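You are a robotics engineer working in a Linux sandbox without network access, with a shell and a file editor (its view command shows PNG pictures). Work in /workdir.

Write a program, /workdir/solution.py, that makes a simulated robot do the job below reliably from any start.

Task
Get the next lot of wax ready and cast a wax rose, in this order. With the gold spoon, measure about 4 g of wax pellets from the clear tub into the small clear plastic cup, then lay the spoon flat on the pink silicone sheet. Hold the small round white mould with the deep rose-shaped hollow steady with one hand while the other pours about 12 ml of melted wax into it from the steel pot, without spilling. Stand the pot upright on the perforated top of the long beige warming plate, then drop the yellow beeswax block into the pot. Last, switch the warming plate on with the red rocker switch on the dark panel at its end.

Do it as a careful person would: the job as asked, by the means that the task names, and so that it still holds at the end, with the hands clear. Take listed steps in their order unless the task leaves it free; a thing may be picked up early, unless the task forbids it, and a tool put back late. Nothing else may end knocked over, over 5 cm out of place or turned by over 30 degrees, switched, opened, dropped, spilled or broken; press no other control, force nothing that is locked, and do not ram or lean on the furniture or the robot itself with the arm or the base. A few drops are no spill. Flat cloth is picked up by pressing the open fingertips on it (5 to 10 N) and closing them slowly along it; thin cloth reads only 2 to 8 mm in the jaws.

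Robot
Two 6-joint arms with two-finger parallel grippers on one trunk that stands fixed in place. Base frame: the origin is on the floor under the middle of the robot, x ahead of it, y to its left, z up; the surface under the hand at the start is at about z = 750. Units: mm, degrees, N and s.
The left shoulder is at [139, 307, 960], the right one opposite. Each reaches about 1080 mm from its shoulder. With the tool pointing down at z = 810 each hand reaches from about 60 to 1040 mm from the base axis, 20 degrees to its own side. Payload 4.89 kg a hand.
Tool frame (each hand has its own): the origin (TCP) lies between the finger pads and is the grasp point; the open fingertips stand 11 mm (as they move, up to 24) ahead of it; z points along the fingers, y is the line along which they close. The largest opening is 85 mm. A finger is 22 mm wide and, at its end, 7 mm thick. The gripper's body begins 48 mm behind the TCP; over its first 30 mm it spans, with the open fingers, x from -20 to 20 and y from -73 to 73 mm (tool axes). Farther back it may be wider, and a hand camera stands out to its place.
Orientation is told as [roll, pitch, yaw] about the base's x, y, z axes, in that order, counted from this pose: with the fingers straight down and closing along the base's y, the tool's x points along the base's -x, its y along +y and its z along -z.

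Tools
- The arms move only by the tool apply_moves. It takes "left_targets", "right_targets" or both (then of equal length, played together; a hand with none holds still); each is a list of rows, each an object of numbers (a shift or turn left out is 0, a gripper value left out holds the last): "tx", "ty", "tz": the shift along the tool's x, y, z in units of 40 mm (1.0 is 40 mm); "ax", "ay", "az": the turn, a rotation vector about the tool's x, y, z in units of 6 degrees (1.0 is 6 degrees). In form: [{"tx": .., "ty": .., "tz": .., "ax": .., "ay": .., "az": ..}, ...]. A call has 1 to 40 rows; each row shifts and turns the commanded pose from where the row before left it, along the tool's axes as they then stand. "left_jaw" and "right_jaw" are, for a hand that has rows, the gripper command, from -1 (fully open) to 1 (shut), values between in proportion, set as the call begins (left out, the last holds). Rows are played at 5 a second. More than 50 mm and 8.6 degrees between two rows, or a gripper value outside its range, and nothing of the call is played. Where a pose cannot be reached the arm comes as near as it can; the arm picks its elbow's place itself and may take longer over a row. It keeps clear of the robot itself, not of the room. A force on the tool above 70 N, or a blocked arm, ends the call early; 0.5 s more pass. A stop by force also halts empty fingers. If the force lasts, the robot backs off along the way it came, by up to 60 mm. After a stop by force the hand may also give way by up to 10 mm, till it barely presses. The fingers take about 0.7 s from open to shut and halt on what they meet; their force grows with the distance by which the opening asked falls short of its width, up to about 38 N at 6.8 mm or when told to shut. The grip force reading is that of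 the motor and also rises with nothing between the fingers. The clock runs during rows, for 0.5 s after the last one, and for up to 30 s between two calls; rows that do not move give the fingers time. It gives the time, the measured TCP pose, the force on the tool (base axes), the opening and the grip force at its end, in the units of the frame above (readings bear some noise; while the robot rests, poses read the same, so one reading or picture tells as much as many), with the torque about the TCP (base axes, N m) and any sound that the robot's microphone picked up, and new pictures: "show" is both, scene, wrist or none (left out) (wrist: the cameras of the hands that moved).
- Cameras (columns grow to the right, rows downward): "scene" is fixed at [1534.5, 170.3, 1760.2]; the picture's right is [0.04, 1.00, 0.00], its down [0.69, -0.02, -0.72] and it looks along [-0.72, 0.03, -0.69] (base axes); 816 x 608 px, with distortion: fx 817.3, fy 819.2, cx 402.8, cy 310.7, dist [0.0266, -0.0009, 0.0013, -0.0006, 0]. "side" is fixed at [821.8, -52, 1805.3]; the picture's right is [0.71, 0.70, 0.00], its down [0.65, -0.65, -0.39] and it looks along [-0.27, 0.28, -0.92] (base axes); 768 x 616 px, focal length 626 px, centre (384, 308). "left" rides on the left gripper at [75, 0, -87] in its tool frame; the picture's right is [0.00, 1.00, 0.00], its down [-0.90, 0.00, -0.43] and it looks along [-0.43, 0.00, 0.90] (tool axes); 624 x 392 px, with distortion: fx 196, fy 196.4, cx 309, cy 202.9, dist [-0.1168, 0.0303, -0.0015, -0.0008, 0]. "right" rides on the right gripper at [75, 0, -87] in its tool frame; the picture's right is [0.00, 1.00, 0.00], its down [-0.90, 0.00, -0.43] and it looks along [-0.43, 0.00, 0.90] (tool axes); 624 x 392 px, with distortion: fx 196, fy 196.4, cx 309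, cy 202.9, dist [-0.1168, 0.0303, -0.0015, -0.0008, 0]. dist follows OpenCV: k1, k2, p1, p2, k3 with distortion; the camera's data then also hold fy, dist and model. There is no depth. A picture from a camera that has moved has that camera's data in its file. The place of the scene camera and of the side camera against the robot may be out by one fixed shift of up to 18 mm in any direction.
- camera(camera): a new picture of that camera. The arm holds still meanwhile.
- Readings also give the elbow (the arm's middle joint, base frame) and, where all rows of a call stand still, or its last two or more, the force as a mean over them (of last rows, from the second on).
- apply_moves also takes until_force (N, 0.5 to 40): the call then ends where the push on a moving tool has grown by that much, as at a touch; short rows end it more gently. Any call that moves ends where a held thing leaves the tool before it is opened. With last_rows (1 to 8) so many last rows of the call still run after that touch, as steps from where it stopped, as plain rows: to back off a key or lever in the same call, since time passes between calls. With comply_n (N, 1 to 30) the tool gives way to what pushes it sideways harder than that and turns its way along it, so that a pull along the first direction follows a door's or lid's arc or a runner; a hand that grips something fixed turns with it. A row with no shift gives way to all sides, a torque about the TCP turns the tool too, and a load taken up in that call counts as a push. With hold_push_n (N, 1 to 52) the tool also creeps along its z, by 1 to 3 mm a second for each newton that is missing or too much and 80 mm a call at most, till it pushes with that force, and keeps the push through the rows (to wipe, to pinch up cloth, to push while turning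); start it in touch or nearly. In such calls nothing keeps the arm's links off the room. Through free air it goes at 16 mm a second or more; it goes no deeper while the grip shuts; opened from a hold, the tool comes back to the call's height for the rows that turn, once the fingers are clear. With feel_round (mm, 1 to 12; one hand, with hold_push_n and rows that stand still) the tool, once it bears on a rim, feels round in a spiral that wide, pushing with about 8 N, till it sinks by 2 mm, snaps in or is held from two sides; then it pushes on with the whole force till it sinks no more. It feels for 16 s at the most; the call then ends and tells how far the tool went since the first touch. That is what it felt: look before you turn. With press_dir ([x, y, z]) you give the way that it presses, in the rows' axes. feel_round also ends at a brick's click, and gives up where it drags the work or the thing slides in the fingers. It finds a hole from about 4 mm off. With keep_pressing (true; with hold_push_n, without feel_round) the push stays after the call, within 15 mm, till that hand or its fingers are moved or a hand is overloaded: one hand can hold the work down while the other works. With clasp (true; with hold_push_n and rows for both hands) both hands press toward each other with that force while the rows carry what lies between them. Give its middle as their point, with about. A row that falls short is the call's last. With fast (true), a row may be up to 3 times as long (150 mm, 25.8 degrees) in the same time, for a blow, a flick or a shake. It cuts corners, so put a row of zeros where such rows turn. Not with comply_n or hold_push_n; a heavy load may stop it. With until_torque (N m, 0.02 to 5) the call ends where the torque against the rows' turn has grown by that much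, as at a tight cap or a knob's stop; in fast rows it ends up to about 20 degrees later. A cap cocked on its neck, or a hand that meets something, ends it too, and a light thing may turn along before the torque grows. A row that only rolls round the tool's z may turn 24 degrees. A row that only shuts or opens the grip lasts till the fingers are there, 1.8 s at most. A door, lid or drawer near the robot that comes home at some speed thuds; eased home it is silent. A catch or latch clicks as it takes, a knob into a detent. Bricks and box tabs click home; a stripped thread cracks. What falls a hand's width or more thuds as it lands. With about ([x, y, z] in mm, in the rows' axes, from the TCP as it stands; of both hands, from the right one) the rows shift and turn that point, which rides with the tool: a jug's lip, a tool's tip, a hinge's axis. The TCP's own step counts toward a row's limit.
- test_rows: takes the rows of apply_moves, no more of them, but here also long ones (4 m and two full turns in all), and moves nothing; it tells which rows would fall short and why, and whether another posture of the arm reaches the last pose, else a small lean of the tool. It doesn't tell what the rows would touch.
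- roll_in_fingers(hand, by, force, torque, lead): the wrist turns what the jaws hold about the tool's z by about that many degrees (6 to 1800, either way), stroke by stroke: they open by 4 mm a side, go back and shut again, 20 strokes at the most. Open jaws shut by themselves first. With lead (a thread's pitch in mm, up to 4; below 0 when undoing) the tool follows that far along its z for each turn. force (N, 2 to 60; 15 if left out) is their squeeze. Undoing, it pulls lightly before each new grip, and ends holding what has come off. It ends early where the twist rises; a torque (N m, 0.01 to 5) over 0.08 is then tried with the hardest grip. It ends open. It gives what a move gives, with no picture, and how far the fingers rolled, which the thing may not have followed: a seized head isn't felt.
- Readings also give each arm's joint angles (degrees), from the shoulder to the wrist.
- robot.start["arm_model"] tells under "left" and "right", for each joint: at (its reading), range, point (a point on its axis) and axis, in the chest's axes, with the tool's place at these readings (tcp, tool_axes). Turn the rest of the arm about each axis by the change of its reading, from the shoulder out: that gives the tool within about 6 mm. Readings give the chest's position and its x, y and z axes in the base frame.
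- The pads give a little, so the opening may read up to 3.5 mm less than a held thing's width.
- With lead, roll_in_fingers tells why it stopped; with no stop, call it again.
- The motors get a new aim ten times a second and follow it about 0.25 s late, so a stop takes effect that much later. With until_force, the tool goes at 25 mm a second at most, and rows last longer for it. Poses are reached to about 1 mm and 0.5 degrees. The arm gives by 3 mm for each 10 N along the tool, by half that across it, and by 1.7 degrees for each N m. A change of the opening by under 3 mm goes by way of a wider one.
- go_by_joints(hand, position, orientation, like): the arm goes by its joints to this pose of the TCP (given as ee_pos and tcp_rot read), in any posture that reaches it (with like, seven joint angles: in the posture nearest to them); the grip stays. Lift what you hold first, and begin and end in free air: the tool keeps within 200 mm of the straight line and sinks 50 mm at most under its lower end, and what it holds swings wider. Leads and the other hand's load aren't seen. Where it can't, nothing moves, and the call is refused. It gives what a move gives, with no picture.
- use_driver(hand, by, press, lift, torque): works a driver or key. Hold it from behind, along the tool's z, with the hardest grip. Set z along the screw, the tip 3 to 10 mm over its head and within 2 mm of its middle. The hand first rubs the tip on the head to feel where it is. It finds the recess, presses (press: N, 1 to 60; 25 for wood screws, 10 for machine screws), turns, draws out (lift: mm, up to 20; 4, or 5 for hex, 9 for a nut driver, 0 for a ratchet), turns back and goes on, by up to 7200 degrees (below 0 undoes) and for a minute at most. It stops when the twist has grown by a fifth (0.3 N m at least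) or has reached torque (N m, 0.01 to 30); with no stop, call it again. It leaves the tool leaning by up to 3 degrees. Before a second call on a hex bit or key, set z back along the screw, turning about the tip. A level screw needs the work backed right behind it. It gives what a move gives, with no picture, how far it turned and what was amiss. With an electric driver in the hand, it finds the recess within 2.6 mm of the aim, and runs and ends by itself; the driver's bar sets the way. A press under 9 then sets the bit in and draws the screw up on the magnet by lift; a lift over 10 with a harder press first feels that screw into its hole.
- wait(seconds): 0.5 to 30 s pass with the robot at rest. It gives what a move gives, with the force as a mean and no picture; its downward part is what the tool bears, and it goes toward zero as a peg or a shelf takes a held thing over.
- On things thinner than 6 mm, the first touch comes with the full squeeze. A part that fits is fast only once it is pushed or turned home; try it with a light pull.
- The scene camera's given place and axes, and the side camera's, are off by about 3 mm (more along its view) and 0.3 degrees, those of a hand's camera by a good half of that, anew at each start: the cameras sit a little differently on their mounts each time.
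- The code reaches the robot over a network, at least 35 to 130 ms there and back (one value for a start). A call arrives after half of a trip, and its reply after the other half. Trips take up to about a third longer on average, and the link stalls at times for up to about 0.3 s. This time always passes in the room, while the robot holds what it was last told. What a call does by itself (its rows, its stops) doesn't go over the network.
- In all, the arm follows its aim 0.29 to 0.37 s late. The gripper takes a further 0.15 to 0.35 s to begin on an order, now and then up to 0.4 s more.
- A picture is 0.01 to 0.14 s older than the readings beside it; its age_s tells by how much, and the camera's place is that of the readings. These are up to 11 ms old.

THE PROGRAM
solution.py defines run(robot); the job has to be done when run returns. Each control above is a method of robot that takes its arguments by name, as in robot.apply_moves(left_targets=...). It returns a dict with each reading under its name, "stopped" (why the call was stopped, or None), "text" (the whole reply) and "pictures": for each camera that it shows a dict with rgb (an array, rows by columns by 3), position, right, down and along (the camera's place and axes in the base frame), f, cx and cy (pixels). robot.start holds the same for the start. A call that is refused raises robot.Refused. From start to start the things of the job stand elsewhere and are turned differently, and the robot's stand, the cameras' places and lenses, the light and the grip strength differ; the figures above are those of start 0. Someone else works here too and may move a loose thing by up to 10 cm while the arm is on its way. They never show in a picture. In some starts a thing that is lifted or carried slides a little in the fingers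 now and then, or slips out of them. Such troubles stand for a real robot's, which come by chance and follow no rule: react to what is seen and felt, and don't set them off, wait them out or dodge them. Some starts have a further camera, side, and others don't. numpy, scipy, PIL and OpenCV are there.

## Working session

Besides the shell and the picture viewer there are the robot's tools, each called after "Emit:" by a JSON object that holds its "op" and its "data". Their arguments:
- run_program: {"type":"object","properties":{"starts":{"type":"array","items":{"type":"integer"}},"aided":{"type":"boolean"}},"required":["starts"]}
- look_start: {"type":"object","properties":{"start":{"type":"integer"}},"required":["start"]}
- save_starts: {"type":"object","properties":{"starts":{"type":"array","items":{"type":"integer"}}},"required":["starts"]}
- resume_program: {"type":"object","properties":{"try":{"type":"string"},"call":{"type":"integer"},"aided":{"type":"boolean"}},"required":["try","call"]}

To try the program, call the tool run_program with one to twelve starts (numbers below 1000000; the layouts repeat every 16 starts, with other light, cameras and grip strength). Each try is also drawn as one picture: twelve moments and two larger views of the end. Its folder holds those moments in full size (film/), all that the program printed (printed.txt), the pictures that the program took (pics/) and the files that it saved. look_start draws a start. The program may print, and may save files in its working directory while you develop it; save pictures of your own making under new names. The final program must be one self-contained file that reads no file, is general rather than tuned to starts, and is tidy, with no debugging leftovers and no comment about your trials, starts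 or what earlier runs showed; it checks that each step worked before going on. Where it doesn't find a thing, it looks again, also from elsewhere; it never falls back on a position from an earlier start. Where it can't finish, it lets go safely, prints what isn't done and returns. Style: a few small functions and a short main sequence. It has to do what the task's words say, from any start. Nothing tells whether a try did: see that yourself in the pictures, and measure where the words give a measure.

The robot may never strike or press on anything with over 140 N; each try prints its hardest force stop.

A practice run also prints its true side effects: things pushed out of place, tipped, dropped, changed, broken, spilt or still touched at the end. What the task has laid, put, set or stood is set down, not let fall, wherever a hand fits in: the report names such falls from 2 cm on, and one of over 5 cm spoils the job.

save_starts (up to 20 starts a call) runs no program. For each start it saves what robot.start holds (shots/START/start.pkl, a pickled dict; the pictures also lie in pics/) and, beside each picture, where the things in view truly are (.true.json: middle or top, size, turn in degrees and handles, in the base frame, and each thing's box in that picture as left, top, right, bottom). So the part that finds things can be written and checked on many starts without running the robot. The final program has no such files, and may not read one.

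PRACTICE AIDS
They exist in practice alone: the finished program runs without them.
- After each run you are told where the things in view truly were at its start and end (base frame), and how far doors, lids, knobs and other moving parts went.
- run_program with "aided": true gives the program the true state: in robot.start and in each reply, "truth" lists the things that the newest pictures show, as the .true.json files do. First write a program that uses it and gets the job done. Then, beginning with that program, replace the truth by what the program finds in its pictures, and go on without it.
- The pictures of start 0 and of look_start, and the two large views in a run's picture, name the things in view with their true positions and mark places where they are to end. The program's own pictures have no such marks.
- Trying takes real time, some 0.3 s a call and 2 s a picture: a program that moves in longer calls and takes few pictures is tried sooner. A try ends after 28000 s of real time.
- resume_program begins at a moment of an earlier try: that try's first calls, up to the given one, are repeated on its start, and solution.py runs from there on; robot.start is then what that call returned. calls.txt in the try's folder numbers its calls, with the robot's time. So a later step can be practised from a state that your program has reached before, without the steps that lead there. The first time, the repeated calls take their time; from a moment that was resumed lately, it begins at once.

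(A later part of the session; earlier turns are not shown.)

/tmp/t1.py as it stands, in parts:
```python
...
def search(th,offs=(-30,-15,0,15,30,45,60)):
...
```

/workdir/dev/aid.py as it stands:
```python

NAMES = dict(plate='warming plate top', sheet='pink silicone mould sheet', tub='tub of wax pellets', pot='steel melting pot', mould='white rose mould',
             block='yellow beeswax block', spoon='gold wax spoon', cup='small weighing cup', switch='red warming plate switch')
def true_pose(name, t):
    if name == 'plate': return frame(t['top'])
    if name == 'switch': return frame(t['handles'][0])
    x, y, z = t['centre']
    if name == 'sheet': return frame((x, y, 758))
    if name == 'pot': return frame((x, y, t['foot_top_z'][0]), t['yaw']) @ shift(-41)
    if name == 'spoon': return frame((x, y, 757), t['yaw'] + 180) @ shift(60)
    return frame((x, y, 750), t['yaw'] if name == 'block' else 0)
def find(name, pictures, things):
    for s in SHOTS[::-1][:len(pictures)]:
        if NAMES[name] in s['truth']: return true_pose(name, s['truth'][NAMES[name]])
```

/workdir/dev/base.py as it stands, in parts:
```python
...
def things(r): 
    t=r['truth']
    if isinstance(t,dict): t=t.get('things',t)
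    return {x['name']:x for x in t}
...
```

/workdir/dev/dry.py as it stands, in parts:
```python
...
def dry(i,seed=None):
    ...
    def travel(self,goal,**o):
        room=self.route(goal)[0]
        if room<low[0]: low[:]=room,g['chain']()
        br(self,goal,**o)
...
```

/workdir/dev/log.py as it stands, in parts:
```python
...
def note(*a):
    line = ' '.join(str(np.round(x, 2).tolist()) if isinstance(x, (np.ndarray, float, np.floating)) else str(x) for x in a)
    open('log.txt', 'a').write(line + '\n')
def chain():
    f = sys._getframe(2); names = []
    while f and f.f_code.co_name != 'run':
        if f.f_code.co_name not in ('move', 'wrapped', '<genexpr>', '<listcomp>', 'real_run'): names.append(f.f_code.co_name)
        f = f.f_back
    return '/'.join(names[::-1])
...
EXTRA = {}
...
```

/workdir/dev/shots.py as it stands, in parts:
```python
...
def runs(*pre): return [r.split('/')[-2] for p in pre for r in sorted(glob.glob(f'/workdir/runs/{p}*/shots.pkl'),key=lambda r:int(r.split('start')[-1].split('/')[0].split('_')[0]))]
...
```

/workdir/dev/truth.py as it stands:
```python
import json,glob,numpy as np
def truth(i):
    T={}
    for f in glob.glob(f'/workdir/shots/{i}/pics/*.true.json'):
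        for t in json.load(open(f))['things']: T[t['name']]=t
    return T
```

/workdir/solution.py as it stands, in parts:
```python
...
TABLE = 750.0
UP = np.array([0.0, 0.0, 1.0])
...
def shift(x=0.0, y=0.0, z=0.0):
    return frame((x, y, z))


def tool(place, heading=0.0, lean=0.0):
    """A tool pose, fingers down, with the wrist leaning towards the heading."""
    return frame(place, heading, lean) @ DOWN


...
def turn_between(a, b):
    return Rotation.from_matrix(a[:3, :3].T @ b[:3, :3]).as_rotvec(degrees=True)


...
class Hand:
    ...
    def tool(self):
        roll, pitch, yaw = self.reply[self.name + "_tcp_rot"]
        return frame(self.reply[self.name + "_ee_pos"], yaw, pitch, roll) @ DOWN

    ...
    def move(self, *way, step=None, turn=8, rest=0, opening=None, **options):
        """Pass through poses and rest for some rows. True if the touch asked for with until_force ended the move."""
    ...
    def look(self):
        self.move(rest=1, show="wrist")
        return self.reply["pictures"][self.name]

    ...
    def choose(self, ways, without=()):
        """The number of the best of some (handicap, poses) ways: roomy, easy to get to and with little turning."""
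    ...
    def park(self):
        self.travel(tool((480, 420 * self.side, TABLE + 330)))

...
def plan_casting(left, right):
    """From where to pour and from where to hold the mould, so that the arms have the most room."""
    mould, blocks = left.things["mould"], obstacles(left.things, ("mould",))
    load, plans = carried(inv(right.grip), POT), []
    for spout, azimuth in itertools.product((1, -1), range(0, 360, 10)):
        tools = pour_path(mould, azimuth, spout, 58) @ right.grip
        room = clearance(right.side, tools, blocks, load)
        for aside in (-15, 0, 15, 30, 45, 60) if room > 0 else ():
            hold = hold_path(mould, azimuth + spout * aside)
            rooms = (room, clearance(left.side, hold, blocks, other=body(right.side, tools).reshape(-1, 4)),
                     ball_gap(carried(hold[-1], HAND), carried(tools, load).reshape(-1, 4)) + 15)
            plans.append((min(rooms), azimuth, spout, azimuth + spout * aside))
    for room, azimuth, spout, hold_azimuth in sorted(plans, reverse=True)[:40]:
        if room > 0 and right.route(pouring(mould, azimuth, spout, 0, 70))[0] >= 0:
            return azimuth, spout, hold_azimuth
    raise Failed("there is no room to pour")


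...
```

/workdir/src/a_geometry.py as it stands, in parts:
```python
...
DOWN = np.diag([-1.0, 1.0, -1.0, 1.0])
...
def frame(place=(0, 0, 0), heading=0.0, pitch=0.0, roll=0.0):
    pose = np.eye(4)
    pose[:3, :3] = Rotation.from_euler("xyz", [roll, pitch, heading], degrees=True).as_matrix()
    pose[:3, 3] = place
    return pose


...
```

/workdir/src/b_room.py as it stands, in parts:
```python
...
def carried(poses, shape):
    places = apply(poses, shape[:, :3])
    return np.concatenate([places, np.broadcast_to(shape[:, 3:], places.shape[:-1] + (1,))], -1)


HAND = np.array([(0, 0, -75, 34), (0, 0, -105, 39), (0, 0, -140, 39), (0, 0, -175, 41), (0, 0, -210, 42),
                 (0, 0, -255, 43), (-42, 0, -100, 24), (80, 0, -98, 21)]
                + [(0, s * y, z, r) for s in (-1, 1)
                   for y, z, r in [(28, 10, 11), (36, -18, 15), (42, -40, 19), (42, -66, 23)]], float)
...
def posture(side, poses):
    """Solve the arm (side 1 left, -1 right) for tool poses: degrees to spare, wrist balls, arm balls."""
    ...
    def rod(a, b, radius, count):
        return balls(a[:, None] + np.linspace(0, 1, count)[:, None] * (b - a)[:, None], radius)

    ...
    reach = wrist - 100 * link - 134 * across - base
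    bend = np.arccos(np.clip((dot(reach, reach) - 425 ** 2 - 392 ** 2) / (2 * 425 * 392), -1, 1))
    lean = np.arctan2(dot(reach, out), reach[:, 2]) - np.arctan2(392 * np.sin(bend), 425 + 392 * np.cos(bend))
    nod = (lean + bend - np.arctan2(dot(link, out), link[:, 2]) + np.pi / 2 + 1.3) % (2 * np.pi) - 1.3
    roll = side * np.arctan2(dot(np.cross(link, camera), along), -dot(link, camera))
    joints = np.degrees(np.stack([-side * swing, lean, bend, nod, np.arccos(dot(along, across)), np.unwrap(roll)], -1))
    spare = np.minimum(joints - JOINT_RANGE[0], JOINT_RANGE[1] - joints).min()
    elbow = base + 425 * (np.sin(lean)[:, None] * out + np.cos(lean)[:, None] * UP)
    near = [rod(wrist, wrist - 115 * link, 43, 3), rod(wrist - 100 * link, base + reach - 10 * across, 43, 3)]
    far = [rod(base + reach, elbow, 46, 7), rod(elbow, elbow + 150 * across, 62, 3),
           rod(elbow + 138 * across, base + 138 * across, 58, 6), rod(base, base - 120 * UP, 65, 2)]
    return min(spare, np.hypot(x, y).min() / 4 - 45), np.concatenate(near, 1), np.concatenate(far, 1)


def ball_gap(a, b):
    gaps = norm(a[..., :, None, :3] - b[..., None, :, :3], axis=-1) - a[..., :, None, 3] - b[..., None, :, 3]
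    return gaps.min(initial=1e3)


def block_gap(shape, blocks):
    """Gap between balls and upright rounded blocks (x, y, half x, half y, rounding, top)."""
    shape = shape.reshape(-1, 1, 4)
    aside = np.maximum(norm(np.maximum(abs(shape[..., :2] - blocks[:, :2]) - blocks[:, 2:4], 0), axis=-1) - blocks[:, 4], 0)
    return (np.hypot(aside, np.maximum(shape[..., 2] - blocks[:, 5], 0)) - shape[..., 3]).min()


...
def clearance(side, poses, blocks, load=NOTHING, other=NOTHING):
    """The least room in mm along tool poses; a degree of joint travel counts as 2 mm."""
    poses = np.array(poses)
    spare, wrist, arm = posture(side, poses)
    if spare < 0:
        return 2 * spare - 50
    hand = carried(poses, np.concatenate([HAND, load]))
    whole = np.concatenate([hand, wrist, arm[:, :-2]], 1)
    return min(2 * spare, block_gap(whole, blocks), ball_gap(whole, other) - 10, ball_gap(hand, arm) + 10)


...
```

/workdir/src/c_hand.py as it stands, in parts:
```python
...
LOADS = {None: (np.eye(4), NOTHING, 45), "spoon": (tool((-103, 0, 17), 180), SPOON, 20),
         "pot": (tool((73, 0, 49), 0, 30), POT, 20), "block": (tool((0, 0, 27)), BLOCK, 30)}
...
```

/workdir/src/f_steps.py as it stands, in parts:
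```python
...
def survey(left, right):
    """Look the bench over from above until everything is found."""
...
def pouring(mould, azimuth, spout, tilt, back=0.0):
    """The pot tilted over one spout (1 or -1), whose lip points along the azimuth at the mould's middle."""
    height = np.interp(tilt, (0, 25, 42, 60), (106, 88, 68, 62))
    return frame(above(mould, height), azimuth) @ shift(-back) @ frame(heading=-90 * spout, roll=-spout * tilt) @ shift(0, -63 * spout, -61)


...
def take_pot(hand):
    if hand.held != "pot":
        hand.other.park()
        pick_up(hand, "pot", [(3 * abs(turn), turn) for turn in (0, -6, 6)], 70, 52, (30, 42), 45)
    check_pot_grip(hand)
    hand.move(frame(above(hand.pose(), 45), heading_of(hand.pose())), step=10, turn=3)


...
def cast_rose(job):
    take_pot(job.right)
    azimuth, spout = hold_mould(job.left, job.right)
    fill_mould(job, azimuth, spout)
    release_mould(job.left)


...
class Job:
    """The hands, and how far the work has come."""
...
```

View /tmp/m.png

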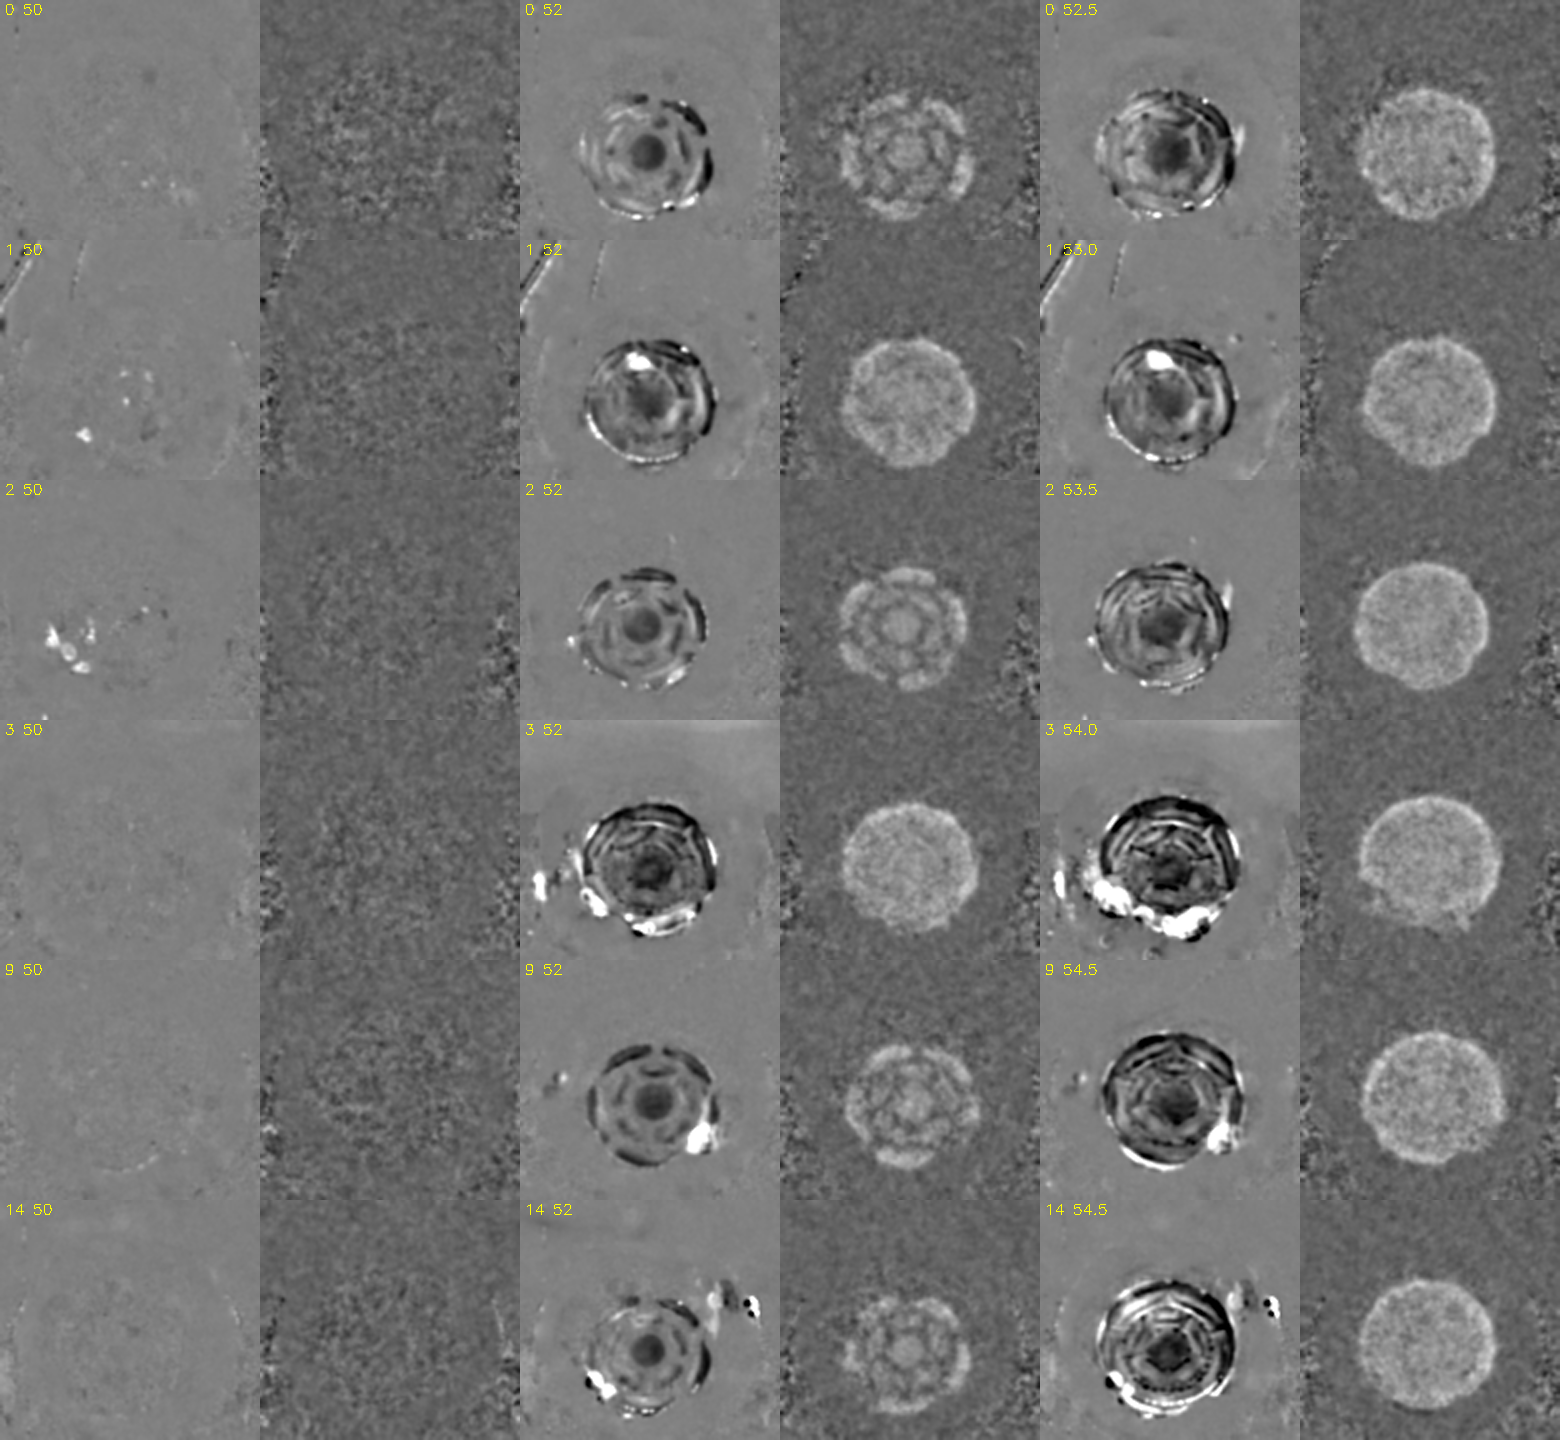

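```bash
cd /workdir; cat > /tmp/q1.py <<'EOF'
from dev.S import *
import re,ast
for r in runs(sys.argv[1]):
    out=[]; 
    for l in open(f'runs/{r}/log.txt'):
        if l.startswith('POTGRIP'): rv=ast.literal_eval(re.findall(r'\[.*?\]',l)[1])
        if re.search(r'pour_once r (\d+)',l) and int(re.search(r'pour_once r (\d+)',l)[1])>22:
            a=[ast.literal_eval(x) for x in re.findall(r'\[.*?\]',l)[:2]]; T=frame(a[0],*a[1][::-1])@DOWN
            P=T@inv(LOADS['pot'][0])@frame(pitch=rv[1]); out.append('%.2f(%.1f)'%(np.degrees(np.arccos(P[2,2])),rv[0]))
    print(r,*out)
EOF
PYTHONPATH=. python /tmp/q1.py 010
```

```text
Traceback (most recent call last):
  File "/tmp/q1.py", line 1, in <module>
    from dev.S import *
  File "/workdir/dev/S.py", line 2, in <module>
    for f in sorted(glob.glob('/workdir/src/*.py')): exec(compile(open(f).read(),f,'exec'))
                                                     ~~~~^^^^^^^^^^^^^^^^^^^^^^^^^^^^^^^^^^
  File "/workdir/src/a_geometry.py", line 7, in <module>
    import cv2
ModuleNotFoundError: No module named 'cv2'
```

```bash
cd /workdir; sed -i '1i import sys; sys.path.insert(0,"/workdir")' /tmp/q1.py; python /tmp/q1.py 010
```

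```text
010_start0 45.34(-0.5) 47.48(-0.4) 49.63(-0.4) 51.61(-0.4) 51.94(-0.4)
010_start1 45.40(-0.6) 47.51(-0.6) 49.42(-0.4) 51.26(-0.5) 52.44(-0.6)
010_start2 45.38(-0.6) 47.44(-0.5) 49.60(-0.5) 51.48(-0.2) 53.35(-0.3)
010_start3 45.37(-0.3) 47.64(-0.3) 49.61(-0.3) 51.76(-0.3) 53.84(-0.3)
010_start9 46.47(0.4) 48.27(0.4) 50.48(0.4) 52.36(0.4) 54.94(0.4)
010_start14 45.63(0.2) 47.85(0.2) 49.83(0.2) 51.87(0.1) 54.21(0.2)
```

```bash
cd /workdir; python - <<'EOF'
s=open('/workdir/src/b_room.py').read()
old=s[s.index("    near = [rod("):s.index("    return min(spare, np.hypot")]
new='''    near = [rod(wrist, wrist - 115 * link, 46, 3), rod(wrist - 100 * link, base + reach + 15 * across, 50, 3)]
    far = [rod(1.06 * (base + reach) - 0.06 * elbow, elbow, 58, 8), rod(elbow, elbow + 150 * across, 65, 3),
           rod(elbow + 138 * across, 1.25 * base - 0.25 * elbow + 138 * across, 64, 8), rod(base, base - 120 * UP, 70, 2)]
'''
s=s.replace(old,new)
s=s.replace('''    whole = np.concatenate([hand, wrist, arm[:, :-2]], 1)
    return min(2 * spare, block_gap(whole, blocks), ball_gap(whole, other) - 10, ball_gap(hand, arm) + 10)''','''    links = np.concatenate([wrist, arm[:, :-4]], 1)
    whole = np.concatenate([hand, links], 1)
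    return min(2 * spare, block_gap(whole, blocks), (links[..., 2] - links[..., 3]).min() - TABLE,
               ball_gap(whole, other), ball_gap(hand, arm) + 5)''')
open('/workdir/src/b_room.py','w').write(s)
EOF
cat src/*.py dev/log.py dev/aid.py /tmp/x1.py | sed 's/job.right.travel(pouring(left.things..mould.., azimuth, spout, 0, 150)); left.look()/return/; s/            return azimuth, spout, hold_azimuth/            note("ROOM", room, azimuth, spout, hold_azimuth); return azimuth, spout, hold_azimuth/' > solution.py; python dev/dry.py; grep -h ROOM /tmp/dry/start{0..15}/log.txt | tr '\n' ';'
```

```text
0 None t 435 cpu 2.4 spare 9 room 30 survey
1 None t 446 cpu 3.9 spare 11 room 30 survey
2 None t 440 cpu 3.3 spare 4 room 18 cast_rose/hold_mould
3 None t 444 cpu 2.6 spare 16 room 30 survey
4 None t 455 cpu 2.7 spare 16 room 29 drop_block/approach
5 None t 421 cpu 2.8 spare 16 room 27 cast_rose/hold_mould
6 None t 461 cpu 6.4 spare 14 room 6 cast_rose/hold_mould
7 None t 459 cpu 6.6 spare 16 room 5 cast_rose/hold_mould
8 None t 451 cpu 4.1 spare 15 room 30 survey
9 None t 444 cpu 6.0 spare 5 room 6 cast_rose/hold_mould
10 None t 428 cpu 2.5 spare 16 room 30 survey
11 None t 435 cpu 5.4 spare 16 room 5 cast_rose/hold_mould
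12 None t 426 cpu 2.8 spare 16 room 30 survey
13 None t 455 cpu 3.4 spare 14 room 30 survey
14 None t 465 cpu 4.7 spare 15 room 7 cast_rose/hold_mould
15 None t 418 cpu 2.6 spare 16 room 30 survey
ROOM 22.65 20 1 80;ROOM 9.32 110 -1 65;ROOM 10.84 100 1 85;ROOM 32.93 30 1 45;ROOM 32.93 30 1 45;ROOM 22.54 60 1 60;ROOM 21.08 60 1 60;ROOM 32.72 30 1 45;ROOM 32.33 40 1 55;ROOM 32.13 60 1 60;ROOM 32.93 30 1 45;ROOM 32.93 30 1 45;ROOM 32.93 30 1 45;ROOM 32.93 30 1 45;ROOM 11.45 60 -1 75;ROOM 32.93 30 1 45;
```

```bash
cd /workdir; for s in 6 7 9 11 14; do grep -E "hold_mould/travel|take_pot r" /tmp/dry/start$s/log.txt | cut -c1-120; done; cat > dev/dry_patch.py <<'EOF'
_br=best_route
def best_route(side,start,goal,blocks,grip,load,other):
    room,way=_br(side,start,goal,blocks,grip,load,other)
    if room<12 and way is not None and 'travel' in chain():
        L=carried(inv(grip),load); c=[round(clearance(side,[p@grip],blocks,L,other)) for p in way]; k=int(np.argmin(c[:-1])); P=(way[k]@grip)[None]
        sp,w,a=posture(side,P); h=carried(P,np.concatenate([HAND,L])); wh=np.concatenate([h,w,a[:,:-4]],1)
        print(' ',chain(),side,c,way[k][:3,3].round(),'spare %.0f block %.0f(%d) other %.0f self %.0f'%(sp,block_gap(wh,blocks),np.argmin([block_gap(wh,b[None]) for b in blocks]),ball_gap(wh,other),ball_gap(h,a)+5))
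    return room,way
EOF
python - <<'EOF' | uniq
import sys; sys.path.insert(0,'dev')
from dry import dry
for i in (6,7,9,11,14): dry(i)
EOF
```

```text
108 267.0 cast_rose/take_pot r 4 [464.6, -38.0, 843.3] [-0.0, 39.0, 180.0] F [0, 0, 0] w 36 0 ['']
109 275.6 cast_rose/hold_mould/travel/travel r 40 [682.1, -303.6, 843.4] [-0.0, 39.0, 9.37] F [0, 0, 0] w 36 0 ['']
110 278.2 cast_rose/hold_mould/travel/travel r 10 [609.2, -414.8, 843.4] [0.0, 39.0, -30.0] F [0, 0, 0] w 36 0 ['']
111 283.8 cast_rose/hold_mould/travel/travel l 25 [644.9, -210.5, 850.9] [-0.0, 62.0, 60.0] F [0, 0, 0] w 85.0 0 ['']
151 393.4 stand_pot/take_pot r 1 [609.2, -414.8, 843.4] [-0.0, 39.0, -30.0] F [0, 0, 0] w 36 0 ['']
108 262.2 cast_rose/take_pot r 4 [418.6, 42.4, 843.3] [0.0, 39.0, 178.0] F [0, 0, 0] w 36 0 ['']
109 270.8 cast_rose/hold_mould/travel/travel r 40 [429.2, -82.2, 843.4] [0.0, 39.0, 12.25] F [0, 0, 0] w 36 0 ['']
110 275.0 cast_rose/hold_mould/travel/travel r 18 [338.4, -394.2, 843.4] [-0.0, 39.0, -60.0] F [0, 0, 0] w 36 0 ['']
111 280.4 cast_rose/hold_mould/travel/travel l 24 [461.7, -222.3, 850.9] [-0.0, 62.0, 45.0] F [0, 0, 0] w 85.0 0 ['']
151 390.2 stand_pot/take_pot r 1 [338.4, -394.2, 843.3] [-0.0, 39.0, -60.0] F [0, 0, 0] w 36 0 ['']
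107 247.2 cast_rose/take_pot r 4 [586.5, -198.2, 843.3] [-0.0, 39.0, 111.0] F [0, 0, 0] w 36 0 ['']
108 255.8 cast_rose/hold_mould/travel/travel r 40 [402.2, -434.8, 913.4] [0.0, 39.0, -30.0] F [0, 0, 0] w 36 0 ['']
109 257.2 cast_rose/hold_mould/travel/travel r 4 [402.2, -434.8, 843.4] [0.0, 39.0, -30.0] F [0, 0, 0] w 36 0 ['']
110 262.8 cast_rose/hold_mould/travel/travel l 25 [437.9, -230.5, 850.9] [0.0, 62.0, 60.0] F [0, 0, 0] w 85.0 0 ['']
151 373.8 stand_pot/take_pot r 1 [402.2, -434.8, 843.3] [-0.0, 39.0, -30.0] F [0, 0, 0] w 36 0 ['']
107 241.4 cast_rose/take_pot r 3 [410.3, 2.7, 843.3] [0.02, 39.01, 163.02] F [0, 0, 0] w 36 0 ['']
108 250.0 cast_rose/hold_mould/travel/travel r 40 [440.3, -235.4, 873.4] [-0.02, 39.0, -13.55] F [0, 0, 0] w 36 0 ['']
109 253.0 cast_rose/hold_mould/travel/travel r 12 [378.4, -333.3, 843.4] [-0.01, 38.99, -60.01] F [0, 0, 0] w 36 0 ['']
110 258.0 cast_rose/hold_mould/travel/travel l 22 [501.7, -161.3, 850.9] [0.0, 62.0, 45.0] F [0, 0, 0] w 85.0 0 ['']
150 367.4 stand_pot/take_pot r 1 [378.4, -333.2, 843.3] [-0.0, 39.0, -60.0] F [0, 0, 0] w 36 0 ['']
109 269.2 cast_rose/take_pot r 4 [486.0, -261.0, 843.4] [-0.0, 38.98, -80.0] F [0, 0, 0] w 36 0 ['']
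110 277.8 cast_rose/hold_mould/travel/travel r 40 [585.0, 9.3, 843.3] [-0.01, 39.02, 69.49] F [0, 0, 0] w 36 0 ['']
111 282.8 cast_rose/hold_mould/travel/travel r 22 [544.8, -155.6, 843.3] [0.02, 39.01, 150.01] F [0, 0, 0] w 36 0 ['']
112 287.8 cast_rose/hold_mould/travel/travel l 22 [688.9, -16.3, 850.9] [-0.0, 62.0, 75.0] F [0, 0, 0] w 85.0 0 ['']
153 398.2 stand_pot/take_pot r 1 [544.8, -155.6, 843.4] [0.0, 39.0, 150.0] F [0, 0, 0] w 36 0 ['']
  cast_rose/hold_mould/travel/route -1 [55, 54, 48, 43, 38, 35, 25, 14, 7, 6, 9, 12, 9, 9, 9, 9, 9, 9, 9, 9, 9, 10, 18, 21, 40, 40] [ 651. -166.  795.] spare 41 block 26(11) other 288 self 6
  cast_rose/hold_mould/travel/travel/route -1 [55, 54, 48, 43, 38, 35, 25, 14, 7, 6, 9, 12, 9, 9, 9, 9, 9, 9, 9, 9, 9, 10, 18, 21, 40, 40] [ 651. -166.  795.] spare 41 block 26(11) other 288 self 6
6 None t 461 cpu 6.1 spare 14 room 6 cast_rose/hold_mould
  cast_rose/hold_mould/travel/route -1 [51, 44, 38, 33, 17, 7, 5, 11, 22, 35, 49, 54, 56, 58, 60, 60, 59, 59, 58, 58, 57, 57, 50, 34, 24, 21, 25, 35, 33, 33] [450.  54. 795.] spare 42 block 53(1) other 109 self 5
  cast_rose/hold_mould/travel/travel/route -1 [51, 44, 38, 33, 17, 7, 5, 11, 22, 35, 49, 54, 56, 58, 60, 60, 59, 59, 58, 58, 57, 57, 50, 34, 24, 21, 25, 35, 33, 33] [450.  54. 795.] spare 42 block 53(1) other 109 self 5
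7 None t 459 cpu 6.0 spare 16 room 5 cast_rose/hold_mould
  lay_spoon/approach/travel/route 1 [61, 46, 25, 15, 15, 16, 18, 20, 21, 25, 28, 36, 43, 28, 9, 18] [839. 475. 898.] spare 5 block 78(6) other 454 self 59
  lay_spoon/approach/travel/travel/route 1 [61, 46, 25, 15, 15, 16, 18, 20, 21, 25, 28, 36, 43, 28, 9, 18] [839. 475. 898.] spare 5 block 78(6) other 454 self 59
  cast_rose/hold_mould/travel/route -1 [17, 8, 6, 8, 15, 24, 34, 45, 53, 54, 56, 57, 58, 59, 60, 59, 59, 59, 58, 52] [ 582. -280.  865.] spare 41 block 125(11) other 353 self 6
  cast_rose/hold_mould/travel/travel/route -1 [17, 8, 6, 8, 15, 24, 34, 45, 53, 54, 56, 57, 58, 59, 60, 59, 59, 59, 58, 52] [ 582. -280.  865.] spare 41 block 125(11) other 353 self 6
9 None t 444 cpu 6.1 spare 5 room 6 cast_rose/hold_mould
  cast_rose/hold_mould/travel/route -1 [41, 36, 26, 12, 5, 5, 12, 23, 35, 44, 42, 40, 39, 39, 39, 39, 39, 39, 40, 41, 44, 48, 53, 56, 55, 52] [456. -60. 825.] spare 41 block 76(11) other 177 self 5
  cast_rose/hold_mould/travel/travel/route -1 [41, 36, 26, 12, 5, 5, 12, 23, 35, 44, 42, 40, 39, 39, 39, 39, 39, 39, 40, 41, 44, 48, 53, 56, 55, 52] [456. -60. 825.] spare 41 block 76(11) other 177 self 5
11 None t 435 cpu 5.3 spare 16 room 5 cast_rose/hold_mould
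  cast_rose/hold_mould/travel/route -1 [56, 55, 54, 54, 54, 55, 56, 57, 55, 54, 48, 47, 43, 35, 28, 21, 7, 7, 25, 37, 49, 49] [ 580. -103.  795.] spare 43 block 20(11) other 209 self 7
  cast_rose/hold_mould/travel/travel/route -1 [56, 55, 54, 54, 54, 55, 56, 57, 55, 54, 48, 47, 43, 35, 28, 21, 7, 7, 25, 37, 49, 49] [ 580. -103.  795.] spare 43 block 20(11) other 209 self 7
14 None t 465 cpu 4.7 spare 15 room 7 cast_rose/hold_mould
```

```bash
cd /workdir; rm dev/dry_patch.py; python - <<'EOF'
s=open('/workdir/src/b_room.py').read()
s=s.replace("ball_gap(whole, other), ball_gap(hand, arm) + 5)","ball_gap(whole, other), ball_gap(hand, arm[:, :8]) + 12, ball_gap(hand, arm[:, 8:]))")
open('/workdir/src/b_room.py','w').write(s)
s=open('/workdir/src/f_steps.py').read()
s=s.replace("(106, 88, 68, 62))","(106, 88, 65, 57))")
open('/workdir/src/f_steps.py','w').write(s)
EOF
cat > /tmp/x2.py <<'EOF'

_cpg = check_pot_grip
def check_pot_grip(hand):
    old = hand.grip; share = _cpg(hand); d = inv(hand.grip @ inv(LOADS['pot'][0])); note('POTGRIP', share, (d @ [0, 0, 61, 1])[:3], turn_between(np.eye(4), d))
    if 'take_pot' not in chain(): hand.grip = old
def pour_once(hand, azimuth, spout, tilt):
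    check_pot_grip(hand); back = EXTRA['back']
    way = np.array([pouring(hand.things['mould'], azimuth, spout, *stage) for stage in ((0, 70), (25, 45), (42, back), (tilt, back))])
    hand.move(*way[:3], step=12, turn=3)
    hand.move(way[3], turn=0.6)
    for k in range(4 if tilt > 49 else 0): EXTRA['flow'] = k; hand.other.look()
    EXTRA['flow'] = None
    hand.move(rest=3); EXTRA['real'] = np.degrees(np.arccos((hand.tool() @ inv(hand.grip))[2, 2])); note('TILT', tilt, EXTRA['real'])
    hand.move(way[2], turn=2, rest=3)
    hand.move(way[1], way[0], step=12, turn=3)
def fill_mould(job, azimuth, spout):
    note('PLAN', azimuth, spout); left = job.left; k = ORDER.index(START) if START in ORDER else 0
    EXTRA.update(back=(0, 4, 8)[k % 3], az=azimuth, spout=spout)
    left.look()
    for tilt in [[47, 51.5], [47, 51, 52.5], [47, 51, 52, 53], [47, 52, 53.5], [47, 50, 51, 52, 53, 54], [47, 52, 55]][k // 2]:
        EXTRA['tilt'] = tilt
        pour_once(job.right, azimuth, spout, tilt); left.look()
ORDER = [4, 5, 6, 7, 8, 10, 11, 12, 13, 15, 17, 18]
def dump(job):
    job.left.park(); h = job.right; T = h.things
    spots = sorted([(x, y) for x in (450, 520, 590) for y in range(-450, 1, 50)], key=lambda p: -min(200, min(norm(T[n][:2, 3] - p) for n in ('mould', 'cup', 'tub', 'block'))))[:6]
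    ways = [(0, [frame((x, y, 880), az) @ frame(heading=-90 * sp, roll=-sp * t) @ shift(0, -63 * sp, -61) for t in (0, 30, 60, 80, 100)]) for x, y in spots for az in range(0, 360, 30) for sp in (1, -1)]
    way = ways[h.choose(ways)][1]; h.travel(way[0], turn=5); h.move(*way[1:], turn=3, rest=25); h.look()
def real_run(robot):
    job = Job(robot)
    survey(job.left, job.right)
    job.right.park()
    if POUR: cast_rose(job)
    else: take_pot(job.right)
    dump(job)
EOF
(cat src/*.py dev/log.py dev/aid.py /tmp/x2.py; echo "POUR=True") > solution.py; python dev/dry.py
```

```text
0 None t 110 cpu 1.0 spare 16 room 30 survey
1 None t 117 cpu 1.3 spare 15 room 30 dump
2 None t 115 cpu 1.6 spare 16 room 27 cast_rose/hold_mould
3 None t 114 cpu 1.3 spare 16 room 30 survey
4 None t 115 cpu 1.2 spare 16 room 30 survey
5 None t 114 cpu 1.9 spare 16 room 22 cast_rose/hold_mould
6 None t 141 cpu 3.7 spare 16 room 12 cast_rose/hold_mould
7 None t 143 cpu 3.3 spare 16 room 12 cast_rose/hold_mould
8 None t 155 cpu 1.5 spare 16 room 30 survey
9 None t 115 cpu 2.3 spare 16 room 9 cast_rose/hold_mould
10 None t 161 cpu 1.0 spare 16 room 30 survey
11 None t 144 cpu 2.8 spare 15 room 11 cast_rose/hold_mould
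12 None t 134 cpu 1.1 spare 16 room 30 survey
13 None t 194 cpu 1.7 spare 16 room 30 survey
14 None t 120 cpu 3.0 spare 16 room 11 cast_rose/hold_mould
15 None t 192 cpu 1.4 spare 16 room 30 survey
```

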